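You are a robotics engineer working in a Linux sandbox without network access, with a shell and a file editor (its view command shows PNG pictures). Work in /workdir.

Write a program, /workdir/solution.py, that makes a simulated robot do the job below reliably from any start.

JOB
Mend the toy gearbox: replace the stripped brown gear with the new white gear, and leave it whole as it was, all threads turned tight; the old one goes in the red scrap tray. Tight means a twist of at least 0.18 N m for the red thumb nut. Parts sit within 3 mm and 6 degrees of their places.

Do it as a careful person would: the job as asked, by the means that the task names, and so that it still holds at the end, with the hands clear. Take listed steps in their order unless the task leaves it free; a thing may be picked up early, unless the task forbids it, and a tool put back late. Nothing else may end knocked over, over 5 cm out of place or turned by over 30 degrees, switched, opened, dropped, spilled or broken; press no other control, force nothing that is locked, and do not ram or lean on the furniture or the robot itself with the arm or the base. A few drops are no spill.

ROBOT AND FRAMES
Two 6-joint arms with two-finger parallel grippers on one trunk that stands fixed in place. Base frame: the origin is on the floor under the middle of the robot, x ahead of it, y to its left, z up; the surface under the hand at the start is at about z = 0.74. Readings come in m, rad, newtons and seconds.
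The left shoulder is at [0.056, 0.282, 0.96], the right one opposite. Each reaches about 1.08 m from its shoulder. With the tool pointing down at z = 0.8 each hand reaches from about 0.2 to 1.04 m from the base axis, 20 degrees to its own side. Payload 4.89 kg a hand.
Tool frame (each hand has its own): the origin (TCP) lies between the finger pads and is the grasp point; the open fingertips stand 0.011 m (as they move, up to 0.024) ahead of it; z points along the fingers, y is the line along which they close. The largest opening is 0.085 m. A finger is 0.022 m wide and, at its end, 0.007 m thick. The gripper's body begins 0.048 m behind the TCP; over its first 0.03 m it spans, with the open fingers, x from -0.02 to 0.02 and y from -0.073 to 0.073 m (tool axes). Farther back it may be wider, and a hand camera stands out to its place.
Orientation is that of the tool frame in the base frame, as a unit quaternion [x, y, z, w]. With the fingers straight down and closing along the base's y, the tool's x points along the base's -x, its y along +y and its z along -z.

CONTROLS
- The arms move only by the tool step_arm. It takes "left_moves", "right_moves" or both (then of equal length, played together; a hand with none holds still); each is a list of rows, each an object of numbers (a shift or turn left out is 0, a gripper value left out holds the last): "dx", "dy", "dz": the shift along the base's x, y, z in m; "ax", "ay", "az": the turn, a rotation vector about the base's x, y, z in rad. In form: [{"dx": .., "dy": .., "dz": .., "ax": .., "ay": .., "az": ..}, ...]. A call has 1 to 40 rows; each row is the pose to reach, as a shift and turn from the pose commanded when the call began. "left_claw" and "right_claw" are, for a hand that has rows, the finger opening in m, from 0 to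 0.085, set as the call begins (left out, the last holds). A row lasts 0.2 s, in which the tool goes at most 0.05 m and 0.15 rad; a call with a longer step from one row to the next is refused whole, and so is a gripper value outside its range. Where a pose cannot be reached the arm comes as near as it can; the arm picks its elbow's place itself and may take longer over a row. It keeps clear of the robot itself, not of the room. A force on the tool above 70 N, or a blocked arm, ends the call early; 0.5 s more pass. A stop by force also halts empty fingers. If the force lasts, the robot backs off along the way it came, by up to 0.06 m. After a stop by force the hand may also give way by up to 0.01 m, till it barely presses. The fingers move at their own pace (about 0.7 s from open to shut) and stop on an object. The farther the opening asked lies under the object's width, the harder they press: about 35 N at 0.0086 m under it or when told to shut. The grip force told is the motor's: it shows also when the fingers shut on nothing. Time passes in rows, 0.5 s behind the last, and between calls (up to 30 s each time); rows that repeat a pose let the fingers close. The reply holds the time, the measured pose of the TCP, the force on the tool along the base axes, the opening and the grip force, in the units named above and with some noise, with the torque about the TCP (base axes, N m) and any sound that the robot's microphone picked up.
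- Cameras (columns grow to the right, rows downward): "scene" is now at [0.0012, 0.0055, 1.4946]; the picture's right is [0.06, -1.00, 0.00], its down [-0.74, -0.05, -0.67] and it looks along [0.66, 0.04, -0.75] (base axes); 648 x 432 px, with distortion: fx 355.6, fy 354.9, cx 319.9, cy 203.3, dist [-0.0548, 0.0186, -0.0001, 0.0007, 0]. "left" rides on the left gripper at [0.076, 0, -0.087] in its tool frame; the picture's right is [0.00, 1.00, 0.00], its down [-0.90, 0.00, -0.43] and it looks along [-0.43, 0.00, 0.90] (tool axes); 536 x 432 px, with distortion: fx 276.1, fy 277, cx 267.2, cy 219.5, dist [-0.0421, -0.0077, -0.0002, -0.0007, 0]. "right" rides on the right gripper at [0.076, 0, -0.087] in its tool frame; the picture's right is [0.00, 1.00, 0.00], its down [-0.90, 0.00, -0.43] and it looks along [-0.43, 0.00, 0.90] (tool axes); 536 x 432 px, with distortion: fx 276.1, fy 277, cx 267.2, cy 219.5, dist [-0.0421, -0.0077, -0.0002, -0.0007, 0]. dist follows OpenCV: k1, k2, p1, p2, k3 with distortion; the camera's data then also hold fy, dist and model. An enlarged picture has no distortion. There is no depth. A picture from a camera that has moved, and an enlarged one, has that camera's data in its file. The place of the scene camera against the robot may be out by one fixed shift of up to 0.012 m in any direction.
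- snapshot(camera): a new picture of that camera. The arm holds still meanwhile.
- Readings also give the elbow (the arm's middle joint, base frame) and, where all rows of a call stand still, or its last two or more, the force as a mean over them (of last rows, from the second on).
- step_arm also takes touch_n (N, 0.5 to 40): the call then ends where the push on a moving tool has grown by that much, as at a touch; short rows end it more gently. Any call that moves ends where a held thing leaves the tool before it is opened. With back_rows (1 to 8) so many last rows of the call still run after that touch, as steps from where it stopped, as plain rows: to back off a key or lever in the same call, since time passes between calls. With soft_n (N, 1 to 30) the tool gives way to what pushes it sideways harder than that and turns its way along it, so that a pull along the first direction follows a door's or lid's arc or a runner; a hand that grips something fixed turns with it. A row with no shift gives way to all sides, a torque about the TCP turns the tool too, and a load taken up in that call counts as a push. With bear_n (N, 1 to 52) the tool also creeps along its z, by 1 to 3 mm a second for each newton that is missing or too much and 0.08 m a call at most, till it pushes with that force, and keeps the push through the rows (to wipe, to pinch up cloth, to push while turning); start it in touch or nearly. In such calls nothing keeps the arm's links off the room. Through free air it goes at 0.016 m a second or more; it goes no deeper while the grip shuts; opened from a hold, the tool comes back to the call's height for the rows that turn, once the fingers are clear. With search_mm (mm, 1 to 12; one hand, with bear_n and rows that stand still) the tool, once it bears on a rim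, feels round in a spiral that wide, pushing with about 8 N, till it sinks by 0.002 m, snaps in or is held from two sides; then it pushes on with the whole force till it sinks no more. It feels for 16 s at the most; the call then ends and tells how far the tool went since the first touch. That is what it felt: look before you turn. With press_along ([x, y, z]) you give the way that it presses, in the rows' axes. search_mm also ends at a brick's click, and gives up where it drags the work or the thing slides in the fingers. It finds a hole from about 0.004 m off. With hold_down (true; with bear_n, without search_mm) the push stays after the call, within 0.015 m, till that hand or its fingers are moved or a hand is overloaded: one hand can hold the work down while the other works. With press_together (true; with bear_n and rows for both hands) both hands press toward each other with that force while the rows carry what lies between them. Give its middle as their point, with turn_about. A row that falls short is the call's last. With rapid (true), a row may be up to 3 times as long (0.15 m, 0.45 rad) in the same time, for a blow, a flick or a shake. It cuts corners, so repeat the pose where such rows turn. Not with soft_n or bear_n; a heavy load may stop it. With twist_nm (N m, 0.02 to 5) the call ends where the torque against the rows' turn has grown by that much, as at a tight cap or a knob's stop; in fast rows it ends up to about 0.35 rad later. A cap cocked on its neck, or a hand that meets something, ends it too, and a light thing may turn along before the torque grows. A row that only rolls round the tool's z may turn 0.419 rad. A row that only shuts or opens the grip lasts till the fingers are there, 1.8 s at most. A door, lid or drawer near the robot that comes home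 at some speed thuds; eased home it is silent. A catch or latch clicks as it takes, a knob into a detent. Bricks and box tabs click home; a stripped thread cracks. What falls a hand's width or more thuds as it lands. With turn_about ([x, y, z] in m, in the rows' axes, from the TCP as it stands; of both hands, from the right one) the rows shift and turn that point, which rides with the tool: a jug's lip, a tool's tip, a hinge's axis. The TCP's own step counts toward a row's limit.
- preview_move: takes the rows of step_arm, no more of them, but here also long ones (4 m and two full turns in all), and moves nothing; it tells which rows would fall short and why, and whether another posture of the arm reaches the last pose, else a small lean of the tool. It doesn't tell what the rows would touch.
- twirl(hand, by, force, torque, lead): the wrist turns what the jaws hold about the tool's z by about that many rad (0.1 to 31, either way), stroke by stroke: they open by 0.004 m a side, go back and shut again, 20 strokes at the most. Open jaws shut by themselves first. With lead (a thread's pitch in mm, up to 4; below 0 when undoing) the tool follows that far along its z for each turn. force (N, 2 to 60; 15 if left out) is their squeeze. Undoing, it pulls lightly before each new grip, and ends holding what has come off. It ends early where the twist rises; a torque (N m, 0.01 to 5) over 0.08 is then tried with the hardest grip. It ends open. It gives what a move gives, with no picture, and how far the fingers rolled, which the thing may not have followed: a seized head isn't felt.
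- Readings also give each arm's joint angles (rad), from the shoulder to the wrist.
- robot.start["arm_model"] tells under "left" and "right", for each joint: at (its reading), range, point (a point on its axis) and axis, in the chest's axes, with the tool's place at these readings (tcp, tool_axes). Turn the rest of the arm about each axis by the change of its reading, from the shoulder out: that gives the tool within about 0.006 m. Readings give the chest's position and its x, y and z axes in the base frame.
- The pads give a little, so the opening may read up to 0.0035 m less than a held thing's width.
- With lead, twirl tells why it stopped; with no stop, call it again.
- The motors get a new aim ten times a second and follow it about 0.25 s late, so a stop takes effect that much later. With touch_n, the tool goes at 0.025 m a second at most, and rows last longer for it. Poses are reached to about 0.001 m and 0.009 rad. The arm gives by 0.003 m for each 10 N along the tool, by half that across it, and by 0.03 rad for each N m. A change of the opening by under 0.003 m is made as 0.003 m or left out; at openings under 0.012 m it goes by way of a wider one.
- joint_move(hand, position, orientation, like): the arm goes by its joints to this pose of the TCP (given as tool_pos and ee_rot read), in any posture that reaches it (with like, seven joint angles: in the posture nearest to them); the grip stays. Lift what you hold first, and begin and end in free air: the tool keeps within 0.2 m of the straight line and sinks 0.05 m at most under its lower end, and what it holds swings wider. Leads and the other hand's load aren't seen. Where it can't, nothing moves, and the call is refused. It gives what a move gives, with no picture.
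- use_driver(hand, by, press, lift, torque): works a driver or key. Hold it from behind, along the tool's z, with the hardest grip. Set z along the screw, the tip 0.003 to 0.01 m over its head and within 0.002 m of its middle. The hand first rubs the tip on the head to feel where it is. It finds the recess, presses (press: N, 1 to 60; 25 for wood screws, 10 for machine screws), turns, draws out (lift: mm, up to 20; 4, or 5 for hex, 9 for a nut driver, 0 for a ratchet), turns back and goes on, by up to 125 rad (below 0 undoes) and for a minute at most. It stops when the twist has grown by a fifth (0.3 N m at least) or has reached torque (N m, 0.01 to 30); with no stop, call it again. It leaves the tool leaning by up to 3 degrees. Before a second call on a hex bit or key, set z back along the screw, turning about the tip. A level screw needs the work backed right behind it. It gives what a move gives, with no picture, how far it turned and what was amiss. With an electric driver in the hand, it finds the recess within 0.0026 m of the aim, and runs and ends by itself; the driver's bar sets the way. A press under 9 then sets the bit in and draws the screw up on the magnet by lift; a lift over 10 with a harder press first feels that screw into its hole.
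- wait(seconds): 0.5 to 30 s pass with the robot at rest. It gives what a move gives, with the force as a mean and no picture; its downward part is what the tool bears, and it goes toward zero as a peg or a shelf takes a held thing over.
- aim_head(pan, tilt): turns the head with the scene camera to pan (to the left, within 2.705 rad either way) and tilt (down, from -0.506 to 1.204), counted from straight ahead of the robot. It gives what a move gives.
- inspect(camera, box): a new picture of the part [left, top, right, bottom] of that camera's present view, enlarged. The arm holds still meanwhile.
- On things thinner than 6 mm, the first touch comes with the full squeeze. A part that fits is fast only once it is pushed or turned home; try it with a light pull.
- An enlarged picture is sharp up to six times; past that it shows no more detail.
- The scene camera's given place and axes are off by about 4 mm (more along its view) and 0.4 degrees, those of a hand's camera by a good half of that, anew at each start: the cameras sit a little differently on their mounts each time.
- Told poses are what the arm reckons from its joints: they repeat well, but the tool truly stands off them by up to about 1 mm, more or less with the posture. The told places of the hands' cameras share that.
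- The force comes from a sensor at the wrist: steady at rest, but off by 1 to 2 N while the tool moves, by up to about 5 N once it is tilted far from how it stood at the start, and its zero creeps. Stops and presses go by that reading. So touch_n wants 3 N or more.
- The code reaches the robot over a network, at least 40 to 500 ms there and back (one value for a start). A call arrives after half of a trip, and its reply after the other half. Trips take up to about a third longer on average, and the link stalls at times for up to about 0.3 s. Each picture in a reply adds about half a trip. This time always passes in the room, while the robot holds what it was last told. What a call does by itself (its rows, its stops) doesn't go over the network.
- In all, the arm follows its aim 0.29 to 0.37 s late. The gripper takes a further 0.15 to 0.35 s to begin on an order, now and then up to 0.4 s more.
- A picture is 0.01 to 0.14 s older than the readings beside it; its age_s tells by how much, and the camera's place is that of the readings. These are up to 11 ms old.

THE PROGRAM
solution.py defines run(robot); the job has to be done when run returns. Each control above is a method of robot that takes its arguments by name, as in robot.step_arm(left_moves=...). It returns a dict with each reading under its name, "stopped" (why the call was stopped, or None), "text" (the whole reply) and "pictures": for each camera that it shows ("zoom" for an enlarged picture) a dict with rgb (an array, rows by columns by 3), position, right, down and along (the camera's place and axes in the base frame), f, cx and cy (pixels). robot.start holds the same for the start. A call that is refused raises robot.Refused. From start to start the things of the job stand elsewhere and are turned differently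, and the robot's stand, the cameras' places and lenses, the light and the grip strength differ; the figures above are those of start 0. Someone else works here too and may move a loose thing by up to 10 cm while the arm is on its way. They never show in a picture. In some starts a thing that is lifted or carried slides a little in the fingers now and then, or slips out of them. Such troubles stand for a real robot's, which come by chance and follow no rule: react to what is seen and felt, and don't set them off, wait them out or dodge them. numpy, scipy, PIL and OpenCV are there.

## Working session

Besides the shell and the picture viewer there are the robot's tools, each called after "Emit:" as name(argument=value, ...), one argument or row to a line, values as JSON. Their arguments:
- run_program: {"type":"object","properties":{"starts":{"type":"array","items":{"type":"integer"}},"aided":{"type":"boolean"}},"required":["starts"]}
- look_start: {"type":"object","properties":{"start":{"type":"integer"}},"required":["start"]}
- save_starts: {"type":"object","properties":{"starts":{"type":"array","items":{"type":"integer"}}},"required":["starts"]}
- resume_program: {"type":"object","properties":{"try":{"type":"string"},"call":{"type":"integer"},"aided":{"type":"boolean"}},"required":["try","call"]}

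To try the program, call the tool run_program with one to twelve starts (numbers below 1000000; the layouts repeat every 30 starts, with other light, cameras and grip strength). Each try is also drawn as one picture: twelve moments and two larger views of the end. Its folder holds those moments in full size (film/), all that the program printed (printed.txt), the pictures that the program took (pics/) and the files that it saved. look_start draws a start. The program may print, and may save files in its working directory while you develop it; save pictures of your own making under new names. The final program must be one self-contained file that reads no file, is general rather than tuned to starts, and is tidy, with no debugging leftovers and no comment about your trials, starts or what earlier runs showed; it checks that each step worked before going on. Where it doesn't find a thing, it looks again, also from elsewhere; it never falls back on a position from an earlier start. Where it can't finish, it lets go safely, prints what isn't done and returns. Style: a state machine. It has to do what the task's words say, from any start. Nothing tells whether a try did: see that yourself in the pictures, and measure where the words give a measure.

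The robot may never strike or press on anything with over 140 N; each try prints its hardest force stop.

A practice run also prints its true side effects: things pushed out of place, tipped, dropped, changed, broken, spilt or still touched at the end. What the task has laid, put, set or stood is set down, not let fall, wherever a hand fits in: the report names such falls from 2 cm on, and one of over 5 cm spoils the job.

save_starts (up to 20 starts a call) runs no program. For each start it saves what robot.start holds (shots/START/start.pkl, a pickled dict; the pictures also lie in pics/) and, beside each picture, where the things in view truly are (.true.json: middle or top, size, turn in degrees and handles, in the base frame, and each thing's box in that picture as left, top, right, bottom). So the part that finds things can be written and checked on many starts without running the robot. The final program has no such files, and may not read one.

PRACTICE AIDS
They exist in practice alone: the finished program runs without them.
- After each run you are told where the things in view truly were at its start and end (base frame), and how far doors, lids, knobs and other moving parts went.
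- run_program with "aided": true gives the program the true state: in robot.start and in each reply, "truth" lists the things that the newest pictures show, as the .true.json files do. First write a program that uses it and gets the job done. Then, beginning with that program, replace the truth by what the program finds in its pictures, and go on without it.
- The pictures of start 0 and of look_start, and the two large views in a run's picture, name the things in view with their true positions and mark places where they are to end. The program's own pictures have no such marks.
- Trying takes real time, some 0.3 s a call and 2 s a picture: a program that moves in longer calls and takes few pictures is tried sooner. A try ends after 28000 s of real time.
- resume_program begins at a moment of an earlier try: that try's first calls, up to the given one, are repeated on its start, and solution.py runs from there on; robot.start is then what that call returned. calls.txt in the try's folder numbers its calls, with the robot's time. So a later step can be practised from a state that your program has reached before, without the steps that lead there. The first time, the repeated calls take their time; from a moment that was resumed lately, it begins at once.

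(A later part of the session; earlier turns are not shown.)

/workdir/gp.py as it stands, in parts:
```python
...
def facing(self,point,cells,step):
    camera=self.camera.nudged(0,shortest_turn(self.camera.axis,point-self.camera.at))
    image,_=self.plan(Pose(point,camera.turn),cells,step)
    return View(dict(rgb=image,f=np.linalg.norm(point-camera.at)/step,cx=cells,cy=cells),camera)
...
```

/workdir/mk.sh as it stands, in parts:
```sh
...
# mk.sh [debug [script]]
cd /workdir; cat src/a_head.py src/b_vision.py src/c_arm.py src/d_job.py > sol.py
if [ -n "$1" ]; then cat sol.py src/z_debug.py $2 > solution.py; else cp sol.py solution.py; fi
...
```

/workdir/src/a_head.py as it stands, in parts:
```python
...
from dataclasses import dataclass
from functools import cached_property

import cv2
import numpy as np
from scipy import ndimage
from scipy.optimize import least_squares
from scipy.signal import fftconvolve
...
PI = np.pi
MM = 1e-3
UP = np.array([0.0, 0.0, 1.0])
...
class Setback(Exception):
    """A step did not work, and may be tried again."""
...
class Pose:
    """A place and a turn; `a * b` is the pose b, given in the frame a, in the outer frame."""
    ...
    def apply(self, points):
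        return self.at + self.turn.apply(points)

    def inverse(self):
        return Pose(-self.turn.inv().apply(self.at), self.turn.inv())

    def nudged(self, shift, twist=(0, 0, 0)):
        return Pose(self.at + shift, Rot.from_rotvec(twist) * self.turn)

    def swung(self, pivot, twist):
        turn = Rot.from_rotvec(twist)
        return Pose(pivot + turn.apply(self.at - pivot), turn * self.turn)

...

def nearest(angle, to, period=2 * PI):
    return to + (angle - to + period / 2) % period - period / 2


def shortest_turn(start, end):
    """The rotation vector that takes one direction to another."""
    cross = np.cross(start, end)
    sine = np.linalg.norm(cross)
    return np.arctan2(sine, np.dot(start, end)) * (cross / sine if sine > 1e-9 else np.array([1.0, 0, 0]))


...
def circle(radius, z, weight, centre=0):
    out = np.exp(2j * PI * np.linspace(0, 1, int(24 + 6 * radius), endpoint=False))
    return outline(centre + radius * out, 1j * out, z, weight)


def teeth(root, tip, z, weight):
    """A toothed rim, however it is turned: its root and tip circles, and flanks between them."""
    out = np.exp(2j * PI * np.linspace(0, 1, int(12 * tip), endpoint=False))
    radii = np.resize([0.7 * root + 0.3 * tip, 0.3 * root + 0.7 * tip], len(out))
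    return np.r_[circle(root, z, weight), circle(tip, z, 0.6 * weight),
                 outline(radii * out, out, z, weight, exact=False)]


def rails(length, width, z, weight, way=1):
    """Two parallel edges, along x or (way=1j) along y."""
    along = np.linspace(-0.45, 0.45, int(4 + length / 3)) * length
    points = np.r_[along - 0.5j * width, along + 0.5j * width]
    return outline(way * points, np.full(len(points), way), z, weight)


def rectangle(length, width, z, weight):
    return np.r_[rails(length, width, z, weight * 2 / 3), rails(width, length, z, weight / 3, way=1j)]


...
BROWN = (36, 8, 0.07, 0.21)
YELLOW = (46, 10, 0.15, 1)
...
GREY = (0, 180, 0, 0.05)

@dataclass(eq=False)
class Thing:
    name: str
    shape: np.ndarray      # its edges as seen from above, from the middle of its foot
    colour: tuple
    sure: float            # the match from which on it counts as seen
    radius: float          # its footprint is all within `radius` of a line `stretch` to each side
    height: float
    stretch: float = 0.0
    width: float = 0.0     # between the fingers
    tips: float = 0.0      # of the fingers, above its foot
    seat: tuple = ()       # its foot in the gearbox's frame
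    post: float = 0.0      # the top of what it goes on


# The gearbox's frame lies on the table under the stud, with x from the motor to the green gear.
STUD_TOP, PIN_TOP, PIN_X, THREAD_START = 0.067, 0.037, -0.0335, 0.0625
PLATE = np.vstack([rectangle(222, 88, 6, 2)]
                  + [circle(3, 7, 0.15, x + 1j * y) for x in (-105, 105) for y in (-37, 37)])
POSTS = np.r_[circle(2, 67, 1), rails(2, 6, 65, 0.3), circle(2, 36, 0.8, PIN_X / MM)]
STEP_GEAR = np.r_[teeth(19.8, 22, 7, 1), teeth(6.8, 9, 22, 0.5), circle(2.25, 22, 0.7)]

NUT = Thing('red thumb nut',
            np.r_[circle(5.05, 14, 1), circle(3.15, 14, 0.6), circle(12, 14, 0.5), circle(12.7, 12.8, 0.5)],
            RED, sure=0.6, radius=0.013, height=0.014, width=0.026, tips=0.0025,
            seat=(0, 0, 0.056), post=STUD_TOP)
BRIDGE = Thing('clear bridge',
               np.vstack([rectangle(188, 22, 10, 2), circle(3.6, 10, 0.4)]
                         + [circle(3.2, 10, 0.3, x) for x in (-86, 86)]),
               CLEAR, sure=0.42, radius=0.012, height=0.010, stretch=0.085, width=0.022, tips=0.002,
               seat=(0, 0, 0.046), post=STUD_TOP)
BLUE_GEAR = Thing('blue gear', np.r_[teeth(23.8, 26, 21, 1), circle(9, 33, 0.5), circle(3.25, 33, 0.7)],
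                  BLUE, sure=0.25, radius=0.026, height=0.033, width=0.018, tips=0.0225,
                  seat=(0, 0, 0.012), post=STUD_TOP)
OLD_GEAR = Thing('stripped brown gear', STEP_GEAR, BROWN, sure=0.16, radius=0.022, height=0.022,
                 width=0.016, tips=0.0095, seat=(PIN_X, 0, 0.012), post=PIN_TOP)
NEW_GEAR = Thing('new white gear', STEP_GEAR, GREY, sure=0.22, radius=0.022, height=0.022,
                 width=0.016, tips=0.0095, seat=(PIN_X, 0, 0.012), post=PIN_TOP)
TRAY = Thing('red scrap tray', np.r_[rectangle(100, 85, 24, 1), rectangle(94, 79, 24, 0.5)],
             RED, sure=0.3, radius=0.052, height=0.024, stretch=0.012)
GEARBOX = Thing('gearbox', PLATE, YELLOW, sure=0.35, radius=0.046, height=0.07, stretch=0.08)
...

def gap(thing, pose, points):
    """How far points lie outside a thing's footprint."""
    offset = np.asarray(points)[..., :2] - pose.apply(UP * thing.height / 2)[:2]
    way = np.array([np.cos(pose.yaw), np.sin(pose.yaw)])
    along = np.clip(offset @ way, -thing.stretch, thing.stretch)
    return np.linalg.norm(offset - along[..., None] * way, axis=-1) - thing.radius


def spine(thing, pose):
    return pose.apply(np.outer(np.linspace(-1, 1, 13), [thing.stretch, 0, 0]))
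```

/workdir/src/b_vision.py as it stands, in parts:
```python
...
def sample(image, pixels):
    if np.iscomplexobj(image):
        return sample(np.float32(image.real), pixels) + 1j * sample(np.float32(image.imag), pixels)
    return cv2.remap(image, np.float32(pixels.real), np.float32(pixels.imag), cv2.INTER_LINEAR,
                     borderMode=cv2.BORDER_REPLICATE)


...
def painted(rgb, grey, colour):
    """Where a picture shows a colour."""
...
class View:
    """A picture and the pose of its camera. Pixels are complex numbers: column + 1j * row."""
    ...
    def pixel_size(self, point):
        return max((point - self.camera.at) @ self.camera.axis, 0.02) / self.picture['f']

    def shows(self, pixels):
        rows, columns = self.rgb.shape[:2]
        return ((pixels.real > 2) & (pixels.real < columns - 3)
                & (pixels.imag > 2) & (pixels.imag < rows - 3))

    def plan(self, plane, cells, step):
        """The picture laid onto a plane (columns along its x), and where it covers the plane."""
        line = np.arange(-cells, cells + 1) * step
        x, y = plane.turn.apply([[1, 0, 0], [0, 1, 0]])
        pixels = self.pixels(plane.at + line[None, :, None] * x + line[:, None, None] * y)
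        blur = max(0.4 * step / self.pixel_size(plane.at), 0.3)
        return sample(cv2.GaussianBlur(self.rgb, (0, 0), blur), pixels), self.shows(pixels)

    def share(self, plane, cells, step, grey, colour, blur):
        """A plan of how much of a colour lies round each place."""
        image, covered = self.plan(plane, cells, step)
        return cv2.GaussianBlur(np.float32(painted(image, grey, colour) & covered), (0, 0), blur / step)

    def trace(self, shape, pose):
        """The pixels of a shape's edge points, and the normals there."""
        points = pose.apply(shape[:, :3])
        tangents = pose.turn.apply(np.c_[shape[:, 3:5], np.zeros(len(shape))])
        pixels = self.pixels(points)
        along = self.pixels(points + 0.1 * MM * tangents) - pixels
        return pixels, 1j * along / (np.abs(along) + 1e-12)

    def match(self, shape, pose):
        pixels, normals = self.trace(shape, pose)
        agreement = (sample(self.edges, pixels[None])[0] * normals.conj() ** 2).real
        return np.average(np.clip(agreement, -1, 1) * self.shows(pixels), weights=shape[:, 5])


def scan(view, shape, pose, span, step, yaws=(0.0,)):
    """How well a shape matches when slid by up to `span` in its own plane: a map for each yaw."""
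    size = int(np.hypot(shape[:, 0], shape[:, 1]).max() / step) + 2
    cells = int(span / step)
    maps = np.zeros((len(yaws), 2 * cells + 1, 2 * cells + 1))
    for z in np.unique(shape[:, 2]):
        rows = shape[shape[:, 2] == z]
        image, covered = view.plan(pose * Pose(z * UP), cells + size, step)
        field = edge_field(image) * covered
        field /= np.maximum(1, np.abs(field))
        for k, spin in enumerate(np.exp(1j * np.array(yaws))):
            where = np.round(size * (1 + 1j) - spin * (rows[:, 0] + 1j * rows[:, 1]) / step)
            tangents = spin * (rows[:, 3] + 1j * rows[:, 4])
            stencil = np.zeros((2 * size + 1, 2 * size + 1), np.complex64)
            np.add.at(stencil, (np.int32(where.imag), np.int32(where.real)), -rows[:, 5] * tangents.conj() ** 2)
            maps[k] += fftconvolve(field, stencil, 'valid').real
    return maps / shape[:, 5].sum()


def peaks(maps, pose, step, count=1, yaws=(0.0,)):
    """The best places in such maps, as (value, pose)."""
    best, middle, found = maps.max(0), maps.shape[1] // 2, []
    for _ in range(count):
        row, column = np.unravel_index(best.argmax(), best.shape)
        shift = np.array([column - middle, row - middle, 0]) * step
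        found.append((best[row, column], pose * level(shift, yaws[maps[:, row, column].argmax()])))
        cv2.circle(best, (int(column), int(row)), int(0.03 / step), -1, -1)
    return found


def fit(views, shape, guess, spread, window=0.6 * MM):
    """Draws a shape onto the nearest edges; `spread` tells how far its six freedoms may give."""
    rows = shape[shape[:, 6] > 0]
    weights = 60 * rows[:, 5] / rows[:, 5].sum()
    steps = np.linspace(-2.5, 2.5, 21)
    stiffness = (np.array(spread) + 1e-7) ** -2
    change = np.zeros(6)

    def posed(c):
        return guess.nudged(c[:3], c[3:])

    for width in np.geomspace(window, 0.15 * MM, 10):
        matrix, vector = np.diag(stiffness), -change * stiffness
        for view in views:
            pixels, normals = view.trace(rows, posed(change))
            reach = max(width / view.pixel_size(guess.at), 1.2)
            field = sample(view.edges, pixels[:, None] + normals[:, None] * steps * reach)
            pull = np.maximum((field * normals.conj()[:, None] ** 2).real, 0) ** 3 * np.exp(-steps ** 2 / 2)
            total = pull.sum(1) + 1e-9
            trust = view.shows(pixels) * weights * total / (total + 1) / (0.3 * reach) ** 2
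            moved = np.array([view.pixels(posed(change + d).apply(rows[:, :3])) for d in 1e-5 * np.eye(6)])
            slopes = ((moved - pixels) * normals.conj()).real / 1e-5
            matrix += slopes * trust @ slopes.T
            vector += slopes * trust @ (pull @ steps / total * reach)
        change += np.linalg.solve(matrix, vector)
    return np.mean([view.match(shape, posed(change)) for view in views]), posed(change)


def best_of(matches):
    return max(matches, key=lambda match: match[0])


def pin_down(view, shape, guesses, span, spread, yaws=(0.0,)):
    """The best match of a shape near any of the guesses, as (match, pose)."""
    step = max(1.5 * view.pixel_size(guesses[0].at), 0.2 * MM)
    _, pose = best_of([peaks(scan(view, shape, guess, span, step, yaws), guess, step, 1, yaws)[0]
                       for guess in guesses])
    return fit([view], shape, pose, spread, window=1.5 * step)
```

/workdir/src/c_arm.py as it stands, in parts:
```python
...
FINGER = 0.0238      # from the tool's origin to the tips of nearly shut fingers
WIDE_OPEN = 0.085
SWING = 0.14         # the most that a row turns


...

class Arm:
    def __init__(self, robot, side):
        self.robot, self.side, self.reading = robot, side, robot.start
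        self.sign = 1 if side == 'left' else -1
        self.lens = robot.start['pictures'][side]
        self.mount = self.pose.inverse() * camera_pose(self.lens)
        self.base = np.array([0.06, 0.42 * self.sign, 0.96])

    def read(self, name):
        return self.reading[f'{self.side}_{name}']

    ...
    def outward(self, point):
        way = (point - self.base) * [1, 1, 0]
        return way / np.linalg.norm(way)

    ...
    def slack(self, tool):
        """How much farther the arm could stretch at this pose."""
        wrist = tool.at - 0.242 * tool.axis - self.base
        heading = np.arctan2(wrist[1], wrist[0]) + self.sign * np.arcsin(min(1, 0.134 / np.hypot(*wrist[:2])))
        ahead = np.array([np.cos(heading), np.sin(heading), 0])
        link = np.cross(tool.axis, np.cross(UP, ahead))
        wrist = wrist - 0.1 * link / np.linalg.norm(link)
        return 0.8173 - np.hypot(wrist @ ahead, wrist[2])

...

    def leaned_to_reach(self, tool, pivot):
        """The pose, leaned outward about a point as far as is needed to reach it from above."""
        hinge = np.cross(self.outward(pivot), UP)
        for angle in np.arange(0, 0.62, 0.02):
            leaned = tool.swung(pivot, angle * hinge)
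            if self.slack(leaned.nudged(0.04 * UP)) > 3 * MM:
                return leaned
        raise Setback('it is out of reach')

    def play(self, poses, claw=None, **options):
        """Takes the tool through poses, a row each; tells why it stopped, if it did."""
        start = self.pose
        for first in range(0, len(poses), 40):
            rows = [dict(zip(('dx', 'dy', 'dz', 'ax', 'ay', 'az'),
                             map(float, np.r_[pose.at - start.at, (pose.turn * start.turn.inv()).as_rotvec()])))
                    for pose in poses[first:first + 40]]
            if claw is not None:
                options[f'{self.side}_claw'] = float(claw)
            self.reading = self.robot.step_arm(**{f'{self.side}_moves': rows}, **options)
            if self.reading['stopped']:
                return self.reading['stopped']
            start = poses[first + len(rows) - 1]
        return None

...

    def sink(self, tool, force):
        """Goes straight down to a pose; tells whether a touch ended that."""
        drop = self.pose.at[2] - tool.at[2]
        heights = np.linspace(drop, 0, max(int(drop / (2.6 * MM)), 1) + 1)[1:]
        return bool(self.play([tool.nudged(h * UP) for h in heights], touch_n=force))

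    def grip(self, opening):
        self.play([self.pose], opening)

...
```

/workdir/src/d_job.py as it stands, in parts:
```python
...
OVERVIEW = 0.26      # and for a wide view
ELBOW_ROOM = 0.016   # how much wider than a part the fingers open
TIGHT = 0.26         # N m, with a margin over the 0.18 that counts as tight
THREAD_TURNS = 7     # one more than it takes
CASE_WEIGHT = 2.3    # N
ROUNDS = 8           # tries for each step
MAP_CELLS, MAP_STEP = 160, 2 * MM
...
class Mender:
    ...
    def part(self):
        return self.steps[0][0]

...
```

View /workdir/sheet.png

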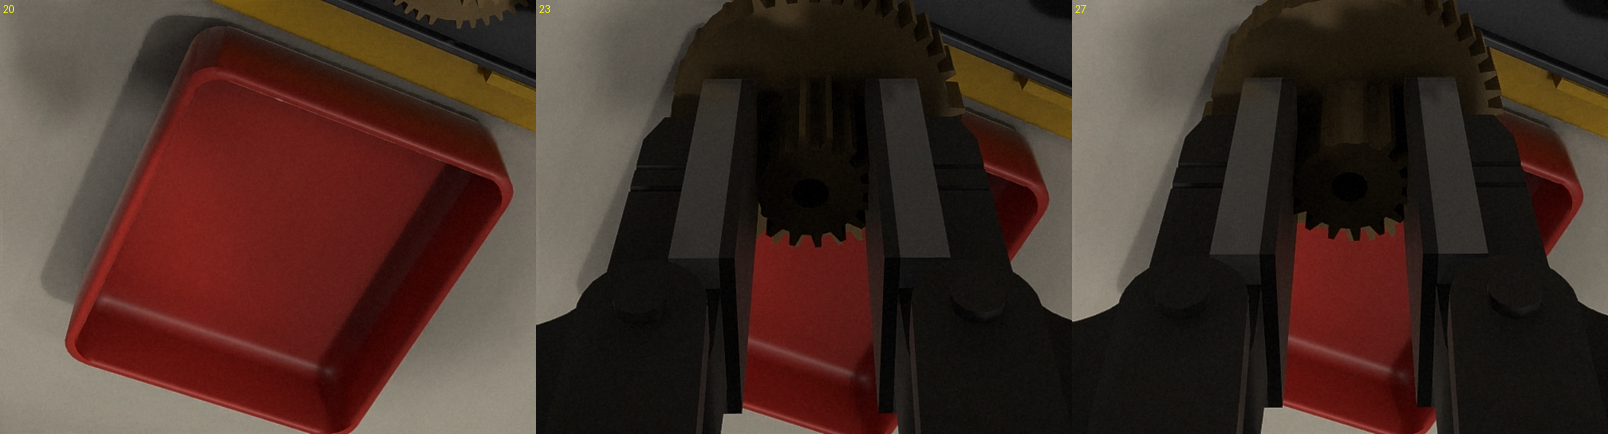

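```bash
cd /workdir && cp -r src src_v1 && python3 - <<'EOF'
s=open('src/a_head.py').read()
s=s.replace("from scipy import ndimage\n","from scipy import fft, ndimage\n")
s=s.replace('''def nearest(angle''','''def unit(vector):
    return vector / np.linalg.norm(vector)


def nearest(angle''')
old=s[s.index("@dataclass(eq=False)"):s.index("def gap(thing")]
new='''@dataclass(eq=False)
class Thing:
    name: str
    shape: np.ndarray      # its edges as seen from above, from the middle of its foot
    colour: tuple
    sure: float            # the match from which on it counts as seen
    radius: float          # its footprint is all within `radius` of a line `stretch` to each side
    height: float
    stretch: float = 0.0
    more: tuple = ()       # its other edges; none if either side may be up
    drums: tuple = ()      # its bulk as radius, foot and top in mm, the widest first
    width: float = 0.0     # between the fingers, where they take it by its top,
    tips: float = 0.0      # and their height over its foot
    seat: tuple = ()       # its foot in the gearbox's frame
    post: float = 0.0      # the top of what it goes on

    @cached_property
    def overturned(self):
        return Pose(self.height * UP, Rot.from_rotvec([PI, 0, 0]))

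    @cached_property
    def body(self):
        mirrored = np.c_[self.shape[:, :2], self.height - self.shape[:, 2], self.shape[:, 3:]]
        return np.vstack([self.shape, *(self.more or [mirrored])])

    def showing(self, pose, eye):
        """Those of its edges that its bulk does not hide from an eye."""
        way = unit(pose.inverse().apply(eye))
        x, y, z = self.body[:, :3].T[..., None] / MM + way[:, None, None] * np.geomspace(1.5, 50, 16)
        out = np.hypot(np.maximum(np.abs(x) - self.stretch / MM, 0), y) + 0.5
        hidden = [(out < radius) & (z > foot) & (z < top) for radius, foot, top in self.drums]
        return self.body[~np.any(hidden, axis=(0, 2))]


def floor(length, width, z):
    return np.vstack([rails(length, w, z, 1) for w in np.arange(width, 0, -10)])


def step_gear(name, colour, sure):
    return Thing(name, np.r_[teeth(19.8, 22, 7, 1), teeth(6.8, 9, 22, 0.5), circle(2.25, 22, 0.7)],
                 colour, sure, radius=0.022, height=0.022, more=(teeth(19.8, 22, 0, 1), circle(2.25, 0, 0.7)),
                 drums=((22, 0, 7), (9, 0, 22)), width=0.016, tips=0.0095, seat=(PIN_X, 0, 0.012), post=PIN_TOP)


# The gearbox's frame lies on the table under the stud, with x from the motor to the green gear.
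STUD_TOP, PIN_TOP, PIN_X, THREAD_START = 0.067, 0.037, -0.0335, 0.0625
PLATE = np.vstack([rectangle(222, 88, 6, 2)]
                  + [circle(3, 7, 0.15, x + 1j * y) for x in (-105, 105) for y in (-37, 37)])
POSTS = np.r_[circle(2, 67, 1), rails(2, 6, 65, 0.3), circle(2, 36, 0.8, PIN_X / MM)]
# What stays in the case, as x, radius and top in mm: the orange and green gears, the motor, the pillars.
FIXTURES = [(28.5, 20, 19), (28.5, 6, 27), (61.5, 12, 19), (61.5, 8, 33), (-64, 10, 43),
            (86, 13, 46), (-86, 13, 46), (86, 3, 54), (-86, 3, 54)]
TRAY_FLOOR = 0.004

NUT = Thing('red thumb nut',
            np.r_[circle(5.05, 14, 1), circle(3.15, 14, 0.6), circle(12, 14, 0.5), circle(12.7, 12.8, 0.5)],
            RED, sure=0.6, radius=0.013, height=0.014, drums=((13, 1, 13), (12, 0, 14)),
            width=0.026, tips=0.0025, seat=(0, 0, 0.056), post=STUD_TOP)
BRIDGE = Thing('clear bridge',
               np.vstack([rectangle(188, 22, 10, 2), circle(3.6, 10, 0.4)]
                         + [circle(3.2, 10, 0.3, x) for x in (-86, 86)]),
               CLEAR, sure=0.42, radius=0.012, height=0.010, stretch=0.085, drums=((11, 0, 10),),
               width=0.022, tips=0.002, seat=(0, 0, 0.046), post=STUD_TOP)
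BLUE_GEAR = Thing('blue gear', np.r_[teeth(23.8, 26, 21, 1), circle(9, 33, 0.5), circle(3.25, 33, 0.7)],
                  BLUE, sure=0.25, radius=0.026, height=0.033,
                  more=(teeth(23.8, 26, 15, 1), teeth(6.8, 9, 0, 0.5), circle(3.25, 0, 0.7)),
                  drums=((26, 15, 21), (9, 0, 33)), width=0.018, tips=0.0225, seat=(0, 0, 0.012), post=STUD_TOP)
OLD_GEAR = step_gear('stripped brown gear', BROWN, sure=0.16)
NEW_GEAR = step_gear('new white gear', GREY, sure=0.22)
TRAY = Thing('red scrap tray', np.r_[rectangle(100, 85, 24, 1), rectangle(94, 79, 24, 0.5)],
             RED, sure=0.3, radius=0.052, height=0.024, stretch=0.012, more=(floor(94, 79, TRAY_FLOOR / MM),))
GEARBOX = Thing('gearbox', PLATE, YELLOW, sure=0.35, radius=0.046, height=0.07, stretch=0.08,
                more=(POSTS, floor(222, 88, 6), floor(194, 64, 12), rectangle(188, 56, 15, 1),
                      *(circle(radius, top, 1, x) for x, radius, top in FIXTURES)))

ASIDE, SCRAP, MOUNT = 'laid aside', 'in the scrap tray', 'mounted'
STEPS = [(NUT, ASIDE), (BRIDGE, ASIDE), (BLUE_GEAR, ASIDE), (OLD_GEAR, SCRAP),
         (NEW_GEAR, MOUNT), (BLUE_GEAR, MOUNT), (BRIDGE, MOUNT), (NUT, MOUNT),
         (OLD_GEAR, SCRAP)]    # once more, to see that it has stayed there


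def middle(thing, pose):
    return pose.apply(thing.height / 2 * UP)


'''
s=s.replace(old,new)
s=s.replace("pose.apply(UP * thing.height / 2)[:2]","middle(thing, pose)[:2]")
s=s.replace("    return pose.apply(np.outer(np.linspace(-1, 1, 13), [thing.stretch, 0, 0]))","    return pose.apply(np.outer(np.linspace(-1, 1, 13), [thing.stretch, 0, 0]) + thing.height / 2 * UP)")
open('src/a_head.py','w').write(s)

s=open('src/b_vision.py').read()
s=s.replace('''    def share(self''','''    def facing(self, point, cells, step):
        """A small picture from the same place, aimed at a point; there a pixel is `step` wide."""
        camera = self.camera.nudged(0, shortest_turn(self.camera.axis, point - self.camera.at))
        image, _ = self.plan(Pose(point, camera.turn), cells, step)
        return View(dict(rgb=image, f=np.linalg.norm(point - camera.at) / step, cx=cells, cy=cells), camera)

    def share(self''')
s=s.replace('''weights=shape[:, 5])

''','''weights=shape[:, 5])

    def tinted(self, thing, pose, grey):
        """How much of a thing shows its colour."""
        inside = self.pixels(middle(thing, pose) / 4 + pose.apply(thing.shape[:, :3]) * 3 / 4)
        return np.mean(sample(np.float32(painted(self.rgb, grey, thing.colour)), inside[None]) * self.shows(inside))

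''')
s=s.replace("best, middle, found = maps.max(0), maps.shape[1] // 2, []","best, cells, found = maps.max(0), maps.shape[1] // 2, []").replace("[column - middle, row - middle, 0]","[column - cells, row - cells, 0]")
old=s[s.index("def fit(views"):s.index("def best_of")]
new='''def fit(sights, guess, spread, window=0.6 * MM):
    """Draws shapes onto the edges of their views; `spread` tells how far the six freedoms may give."""
    steps = np.linspace(-2.5, 2.5, 21)
    stiffness = (np.array(spread) + 1e-7) ** -2
    change = np.zeros(6)

    def posed(c):
        return guess.nudged(c[:3], c[3:])

    for width in np.geomspace(window, 0.15 * MM, 10):
        matrix, vector = np.diag(stiffness), -change * stiffness
        for view, shape in sights:
            rows = exact(shape)
            pixels, normals = view.trace(rows, posed(change))
            reach = max(width / view.pixel_size(guess.at), 1.2)
            field = sample(view.edges, pixels[:, None] + normals[:, None] * steps * reach)
            pull = np.maximum((field * normals.conj()[:, None] ** 2).real, 0) ** 3 * np.exp(-steps ** 2 / 2)
            total = pull.sum(1) + 1e-9
            trust = 60 * view.shows(pixels) * rows[:, 5] * total / (total + 1) / (0.3 * reach) ** 2
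            moved = np.array([view.pixels(posed(change + d).apply(rows[:, :3])) for d in 1e-5 * np.eye(6)])
            slopes = ((moved - pixels) * normals.conj()).real / 1e-5
            matrix += slopes * trust @ slopes.T
            vector += slopes * trust @ (pull @ steps / total * reach)
        change += np.linalg.solve(matrix, vector)
    return np.mean([view.match(shape, posed(change)) for view, shape in sights]), posed(change)


'''
s=s.replace(old,new)
s=s.replace("    return fit([view], shape, pose, spread, window=1.5 * step)\n",'''    return fit([(view, shape)], pose, spread, window=1.5 * step)


def openness(thing, pose, view):
    """Discounts a wheel seen edge on: it would match any straight edge."""
    return 1.0 if thing.stretch else min(1.0, 0.3 + abs(unit(view.camera.at - pose.at) @ pose.axis))


def attitudes(thing, yaw):
    """The ways in which a part may lie."""
    if thing.stretch:
        return [Rot.from_euler('xyz', [roll, pitch, yaw + turn]) for roll in np.arange(-3, 5) * PI / 8
                for pitch in np.linspace(-0.3, 0.3, 7) for turn in np.linspace(-0.15, 0.15, 13)]
    k = np.arange(700 if thing.more else 350) + 0.5
    return Rot.from_euler('yz', np.c_[np.arccos(1 - k / 350), k * PI * (3 - 5 ** 0.5)])


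def rough_poses(views, thing, clue, grey, count=8):
    """The poses near a clue that suit several views best, out of all attitudes and a grid of places."""
    step, span = (1.6 if thing.stretch else 1.2) * MM, 0.024
    cells = int((thing.radius + thing.stretch + 1.5 * span) / step)
    size = fft.next_fast_len(2 * cells + 1)
    line = np.arange(-span, span, step)
    shifts = np.stack(np.meshgrid(line, line, line), -1).reshape(-1, 3)
    sights, found, distinct = [], [], []
    for view in (view.facing(clue.at, cells, step) for view in views):
        coloured = cv2.dilate(np.float32(painted(view.rgb, grey, thing.colour) | (thing is BRIDGE)), np.ones((3, 3)))
        field = np.complex64(view.edges / np.maximum(1, np.abs(view.edges)) * (0.25 + 0.75 * coloured))
        slid = np.round(view.pixels(clue.at + shifts) - cells * (1 + 1j))
        sights.append((view, fft.fft2(field, (size, size)), np.int32(slid.imag % size * size + slid.real % size)))
    for turn in attitudes(thing, clue.yaw):
        pose, total = Pose(clue.at - turn.apply(thing.height / 2 * UP), turn), 0
        for view, spectrum, slid in sights:
            rows = exact(thing.showing(pose, view.camera.at))
            pixels, normals = view.trace(rows, pose)
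            stencil = np.zeros((size, size), np.complex64)
            np.add.at(stencil, (np.int32(pixels.imag + 0.5), np.int32(pixels.real + 0.5)), rows[:, 5] * normals ** 2)
            total += openness(thing, pose, view) * fft.ifft2(spectrum * fft.fft2(stencil).conj()).real.ravel()[slid]
        found.append((total.max(), pose.nudged(shifts[total.argmax()])))
    for _, pose in sorted(found, key=lambda match: -match[0]):
        if len(distinct) < count and all(np.linalg.norm(pose.axis - other.axis) > 0.35
                                         or np.linalg.norm(pose.at - other.at) > 0.012 for other in distinct):
            distinct.append(pose)
    return distinct


def any_pose(views, thing, clue, grey):
    """The best match of a part near a clue, however it lies, as (match, pose)."""
    matches = []
    for pose in rough_poses(views, thing, clue, grey):
        for window in (1.6 * MM, 0.8 * MM):
            sights = [(view, thing.showing(pose, view.camera.at)) for view in views]
            match, pose = fit(sights, pose, (3 * MM, 3 * MM, 3 * MM, 0.2, 0.2, 0.2), window)
        credit = np.mean([openness(thing, pose, view) * (1 + view.tinted(thing, pose, grey)) / 2 for view in views])
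        matches.append((match * credit, pose if thing.more or pose.tilt < PI / 2 else pose * thing.overturned))
    return best_of(matches)
''')
s=s.replace('''def scan(view''','''def exact(shape):
    """Only the edges whose place is known exactly, with weights that add up to one."""
    rows = shape[shape[:, 6] > 0]
    rows[:, 5] /= rows[:, 5].sum()
    return rows


def scan(view''')
open('src/b_vision.py','w').write(s)

s=open('src/c_arm.py').read()
s=s.replace('''class Arm:''','''def reach_of(opening):
    """From the tool's origin to the fingertips, which swing back as they open."""
    return FINGER - 0.0128 * (max(opening - 0.012, 0) / 0.073) ** 2


@dataclass
class Grasp:
    tool: Pose
    width: float       # of the part between the fingers
    opening: float     # of the fingers before they shut
    drawback: float

    def intrusion(self, points):
        """How deep points reach into the way of the fingers, their links, the body and the camera."""
        x, y, z = self.tool.inverse().apply(points).T
        y, tips, inner, outer = np.abs(y), reach_of(self.width), self.width / 2, self.opening / 2
        columns = [((np.abs(x) < 0.0125) & (y > inner) & (y < outer + 0.0085), tips + MM),
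                   ((np.abs(x) < 0.016) & (y > inner) & (y < outer + 0.022), tips - 0.02),
                   ((np.abs(x) < 0.03) & (y < 0.075), -0.03), ((x > 0) & (x < 0.11) & (y < 0.04), -0.055)]
        return max(np.max(front - z[inside], initial=0) for inside, front in columns)

    def lowest(self):
        """The height of the lowest corner of a fingertip."""
        x, y = np.abs(self.tool.turn.as_matrix()[2, :2])
        return self.tool.apply(reach_of(self.width) * UP)[2] - 0.011 * x - (self.opening / 2 + 0.007) * y


def grasps(part, pose):
    """Ways to take a part: by its top from about its axis, or across its rim from any side."""
    radius, foot, top = np.array(part.drums[0]) * MM
    for across, rim in ([((0, s, 0), 2 * radius) for s in (1, -1)] + [((0, 0, s), top - foot) for s in (1, -1)]
                        if part.stretch else
                        [((-np.sin(spin), np.cos(spin), 0), 2 * radius) for spin in np.arange(24) * PI / 12]):
        across = pose.turn.apply(across)
        if abs(across[2]) > np.sin(LEAN):
            continue
        steepest = unit(across * across[2] - UP)
        ways = [Rot.from_rotvec(lean * across).apply(steepest) for lean in np.linspace(-LEAN, LEAN, 9)]
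        for way in ways + [-pose.axis] * bool(pose.tilt < LEAN and rim == 2 * radius):
            turn = Rot.from_matrix(np.c_[np.cross(across, way), across, way])
            slant = np.linalg.norm(shortest_turn(-pose.axis, way))
            holds = [((foot + top) / 2, depth * MM, rim, 0.8 - 0.06 * depth) for depth in (7, 4.5, 2)]
            if slant < LEAN + 0.01:
                holds += [(part.tips + rise * MM + 0.011 * np.sin(slant), 0, part.width, 0.1 * rise) for rise in (0, 3)]
            for (z, depth, width, flaw), shift in product(holds, np.linspace(-1, 1, 7) * 0.075 if part.stretch else [0]):
                tool = Pose(pose.apply([shift, 0, z]) + (depth - reach_of(width)) * way, turn)
                for room, squeeze in ((ELBOW_ROOM, 0), (0.007, 0.2)):
                    yield Grasp(tool, width, width + room, slant + flaw + squeeze + 15 * abs(shift))


class Arm:''')
s=s.replace('''SWING = 0.14         # the most that a row turns
''','''ELBOW_ROOM = 0.016   # how much wider than a part the fingers open
SWING = 0.14         # the most that a row turns
LEAN = 0.6           # how far the hand may lean near the table,
STOOP = 1.13         # and how far with its camera uppermost
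''')
s=s.replace('''        way = (point - self.base) * [1, 1, 0]
        return way / np.linalg.norm(way)''','''        return unit((point - self.base) * [1, 1, 0])''')
s=s.replace('''        link = np.cross(tool.axis, np.cross(UP, ahead))
        wrist = wrist - 0.1 * link / np.linalg.norm(link)''','''        wrist = wrist - 0.1 * unit(np.cross(tool.axis, np.cross(UP, ahead)))''')
old=s[s.index("    def leaned_to_reach"):s.index("    def play(")]
new='''    def leaned_to_reach(self, tool, pivot, headroom):
        """The pose, leaned outward about a point as far as is needed to reach it from above."""
        hinge = np.cross(self.outward(pivot), UP)
        for angle in np.linspace(0, LEAN, 31):
            leaned = tool.swung(pivot, angle * hinge)
            if self.slack(leaned.nudged(headroom * UP)) > 3 * MM:
                return leaned
        raise Setback('the place is out of reach')

'''
s=s.replace(old,new)
old=s[s.index("    def sink("):s.index("    def grip(")]
new='''    def sink(self, tool, force, way=-UP):
        """Goes along a straight way to a pose; tells whether a touch ended that."""
        length = (tool.at - self.pose.at) @ way
        rests = np.linspace(length, 0, max(int(length / (2.6 * MM)), 1) + 1)[1:]
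        return bool(self.play([tool.nudged(-rest * way) for rest in rests], touch_n=force))

'''
s=s.replace(old,new)
open('src/c_arm.py','w').write(s)
s=open('src/a_head.py').read()
s=s.replace("from functools import cached_property\n","from functools import cached_property\nfrom itertools import product\n")
open('src/a_head.py','w').write(s)
EOF
```

```text
(no output)
```

```bash
cd /workdir && wc -l src/*.py && cat src/a_head.py
```

```text
  229 src/a_head.py
  243 src/b_vision.py
  192 src/c_arm.py
  533 src/d_job.py
   26 src/v0.py
  221 src/v1.py
   69 src/z_debug.py
 1513 total
"""Mends the toy gearbox with one arm, guided by its hand camera and by touch.

The nut, the bridge and the blue gear are laid aside, the brown gear goes into the scrap tray,
and the white gear and the other parts go on in turn. Things are found by matching their known
outlines with the edges in the pictures. Every step ends with a look at its result, and a step
that went wrong is taken up again from what is then seen.
"""
from dataclasses import dataclass
from functools import cached_property
from itertools import product

import cv2
import numpy as np
from scipy import fft, ndimage
from scipy.optimize import least_squares
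from scipy.signal import fftconvolve
from scipy.spatial.transform import Rotation as Rot

PI = np.pi
MM = 1e-3
UP = np.array([0.0, 0.0, 1.0])
DOWN = Rot.from_quat([0, 1, 0, 0])


class Setback(Exception):
    """A step did not work, and may be tried again."""


class GiveUp(Exception):
    """The job cannot be finished."""


# ---------------------------------------------------------------------------------- geometry

class Pose:
    """A place and a turn; `a * b` is the pose b, given in the frame a, in the outer frame."""

    def __init__(self, at, turn=Rot.identity()):
        self.at, self.turn = np.array(at, float), turn

    def __mul__(self, other):
        return Pose(self.apply(other.at), self.turn * other.turn)

    def apply(self, points):
        return self.at + self.turn.apply(points)

    def inverse(self):
        return Pose(-self.turn.inv().apply(self.at), self.turn.inv())

    def nudged(self, shift, twist=(0, 0, 0)):
        return Pose(self.at + shift, Rot.from_rotvec(twist) * self.turn)

    def swung(self, pivot, twist):
        turn = Rot.from_rotvec(twist)
        return Pose(pivot + turn.apply(self.at - pivot), turn * self.turn)

    @property
    def axis(self):
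        return self.turn.apply(UP)

    @property
    def tilt(self):
        return np.arccos(np.clip(self.axis[2], -1, 1))

    @property
    def yaw(self):
        x = self.turn.apply([1, 0, 0])
        return np.arctan2(x[1], x[0])


def level(at, yaw=0.0):
    return Pose(at, Rot.from_rotvec(UP * yaw))


def unit(vector):
    return vector / np.linalg.norm(vector)


def nearest(angle, to, period=2 * PI):
    return to + (angle - to + period / 2) % period - period / 2


def shortest_turn(start, end):
    """The rotation vector that takes one direction to another."""
    cross = np.cross(start, end)
    sine = np.linalg.norm(cross)
    return np.arctan2(sine, np.dot(start, end)) * (cross / sine if sine > 1e-9 else np.array([1.0, 0, 0]))


# ---------------------------------------------------------------------------------- the things

def outline(points, tangents, z, weight, exact=True):
    """Edge points (given in mm) as rows of x, y, z, tangent x, tangent y, weight, exactness."""
    n = len(points)
    return np.c_[points.real * MM, points.imag * MM, np.full(n, z * MM),
                 tangents.real, tangents.imag, np.full(n, weight / n), np.full(n, exact)]


def circle(radius, z, weight, centre=0):
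    out = np.exp(2j * PI * np.linspace(0, 1, int(24 + 6 * radius), endpoint=False))
    return outline(centre + radius * out, 1j * out, z, weight)


def teeth(root, tip, z, weight):
    """A toothed rim, however it is turned: its root and tip circles, and flanks between them."""
    out = np.exp(2j * PI * np.linspace(0, 1, int(12 * tip), endpoint=False))
    radii = np.resize([0.7 * root + 0.3 * tip, 0.3 * root + 0.7 * tip], len(out))
    return np.r_[circle(root, z, weight), circle(tip, z, 0.6 * weight),
                 outline(radii * out, out, z, weight, exact=False)]


def rails(length, width, z, weight, way=1):
    """Two parallel edges, along x or (way=1j) along y."""
    along = np.linspace(-0.45, 0.45, int(4 + length / 3)) * length
    points = np.r_[along - 0.5j * width, along + 0.5j * width]
    return outline(way * points, np.full(len(points), way), z, weight)


def rectangle(length, width, z, weight):
    return np.r_[rails(length, width, z, weight * 2 / 3), rails(width, length, z, weight / 3, way=1j)]


# Colours: hue and its play in degrees, least and most saturation.
RED = (0, 11, 0.11, 1)
BROWN = (36, 8, 0.07, 0.21)
YELLOW = (46, 10, 0.15, 1)
GREEN = (138, 18, 0.08, 1)
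BLUE = (-137, 16, 0.1, 1)
CLEAR = (-152, 25, 0.016, 0.08)
GREY = (0, 180, 0, 0.05)


@dataclass(eq=False)
class Thing:
    name: str
    shape: np.ndarray      # its edges as seen from above, from the middle of its foot
    colour: tuple
    sure: float            # the match from which on it counts as seen
    radius: float          # its footprint is all within `radius` of a line `stretch` to each side
    height: float
    stretch: float = 0.0
    more: tuple = ()       # its other edges; none if either side may be up
    drums: tuple = ()      # its bulk as radius, foot and top in mm, the widest first
    width: float = 0.0     # between the fingers, where they take it by its top,
    tips: float = 0.0      # and their height over its foot
    seat: tuple = ()       # its foot in the gearbox's frame
    post: float = 0.0      # the top of what it goes on

    @cached_property
    def overturned(self):
        return Pose(self.height * UP, Rot.from_rotvec([PI, 0, 0]))

    @cached_property
    def body(self):
        mirrored = np.c_[self.shape[:, :2], self.height - self.shape[:, 2], self.shape[:, 3:]]
        return np.vstack([self.shape, *(self.more or [mirrored])])

    def showing(self, pose, eye):
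        """Those of its edges that its bulk does not hide from an eye."""
        way = unit(pose.inverse().apply(eye))
        x, y, z = self.body[:, :3].T[..., None] / MM + way[:, None, None] * np.geomspace(1.5, 50, 16)
        out = np.hypot(np.maximum(np.abs(x) - self.stretch / MM, 0), y) + 0.5
        hidden = [(out < radius) & (z > foot) & (z < top) for radius, foot, top in self.drums]
        return self.body[~np.any(hidden, axis=(0, 2))]


def floor(length, width, z):
    return np.vstack([rails(length, w, z, 1) for w in np.arange(width, 0, -10)])


def step_gear(name, colour, sure):
    return Thing(name, np.r_[teeth(19.8, 22, 7, 1), teeth(6.8, 9, 22, 0.5), circle(2.25, 22, 0.7)],
                 colour, sure, radius=0.022, height=0.022, more=(teeth(19.8, 22, 0, 1), circle(2.25, 0, 0.7)),
                 drums=((22, 0, 7), (9, 0, 22)), width=0.016, tips=0.0095, seat=(PIN_X, 0, 0.012), post=PIN_TOP)


# The gearbox's frame lies on the table under the stud, with x from the motor to the green gear.
STUD_TOP, PIN_TOP, PIN_X, THREAD_START = 0.067, 0.037, -0.0335, 0.0625
PLATE = np.vstack([rectangle(222, 88, 6, 2)]
                  + [circle(3, 7, 0.15, x + 1j * y) for x in (-105, 105) for y in (-37, 37)])
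POSTS = np.r_[circle(2, 67, 1), rails(2, 6, 65, 0.3), circle(2, 36, 0.8, PIN_X / MM)]
# What stays in the case, as x, radius and top in mm: the orange and green gears, the motor, the pillars.
FIXTURES = [(28.5, 20, 19), (28.5, 6, 27), (61.5, 12, 19), (61.5, 8, 33), (-64, 10, 43),
            (86, 13, 46), (-86, 13, 46), (86, 3, 54), (-86, 3, 54)]
TRAY_FLOOR = 0.004

NUT = Thing('red thumb nut',
            np.r_[circle(5.05, 14, 1), circle(3.15, 14, 0.6), circle(12, 14, 0.5), circle(12.7, 12.8, 0.5)],
            RED, sure=0.6, radius=0.013, height=0.014, drums=((13, 1, 13), (12, 0, 14)),
            width=0.026, tips=0.0025, seat=(0, 0, 0.056), post=STUD_TOP)
BRIDGE = Thing('clear bridge',
               np.vstack([rectangle(188, 22, 10, 2), circle(3.6, 10, 0.4)]
                         + [circle(3.2, 10, 0.3, x) for x in (-86, 86)]),
               CLEAR, sure=0.42, radius=0.012, height=0.010, stretch=0.085, drums=((11, 0, 10),),
               width=0.022, tips=0.002, seat=(0, 0, 0.046), post=STUD_TOP)
BLUE_GEAR = Thing('blue gear', np.r_[teeth(23.8, 26, 21, 1), circle(9, 33, 0.5), circle(3.25, 33, 0.7)],
                  BLUE, sure=0.25, radius=0.026, height=0.033,
                  more=(teeth(23.8, 26, 15, 1), teeth(6.8, 9, 0, 0.5), circle(3.25, 0, 0.7)),
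                  drums=((26, 15, 21), (9, 0, 33)), width=0.018, tips=0.0225, seat=(0, 0, 0.012), post=STUD_TOP)
OLD_GEAR = step_gear('stripped brown gear', BROWN, sure=0.16)
NEW_GEAR = step_gear('new white gear', GREY, sure=0.22)
TRAY = Thing('red scrap tray', np.r_[rectangle(100, 85, 24, 1), rectangle(94, 79, 24, 0.5)],
             RED, sure=0.3, radius=0.052, height=0.024, stretch=0.012, more=(floor(94, 79, TRAY_FLOOR / MM),))
GEARBOX = Thing('gearbox', PLATE, YELLOW, sure=0.35, radius=0.046, height=0.07, stretch=0.08,
                more=(POSTS, floor(222, 88, 6), floor(194, 64, 12), rectangle(188, 56, 15, 1),
                      *(circle(radius, top, 1, x) for x, radius, top in FIXTURES)))

ASIDE, SCRAP, MOUNT = 'laid aside', 'in the scrap tray', 'mounted'
STEPS = [(NUT, ASIDE), (BRIDGE, ASIDE), (BLUE_GEAR, ASIDE), (OLD_GEAR, SCRAP),
         (NEW_GEAR, MOUNT), (BLUE_GEAR, MOUNT), (BRIDGE, MOUNT), (NUT, MOUNT),
         (OLD_GEAR, SCRAP)]    # once more, to see that it has stayed there


def middle(thing, pose):
    return pose.apply(thing.height / 2 * UP)


def gap(thing, pose, points):
    """How far points lie outside a thing's footprint."""
    offset = np.asarray(points)[..., :2] - middle(thing, pose)[:2]
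    way = np.array([np.cos(pose.yaw), np.sin(pose.yaw)])
    along = np.clip(offset @ way, -thing.stretch, thing.stretch)
    return np.linalg.norm(offset - along[..., None] * way, axis=-1) - thing.radius


def spine(thing, pose):
    return pose.apply(np.outer(np.linspace(-1, 1, 13), [thing.stretch, 0, 0]) + thing.height / 2 * UP)
```

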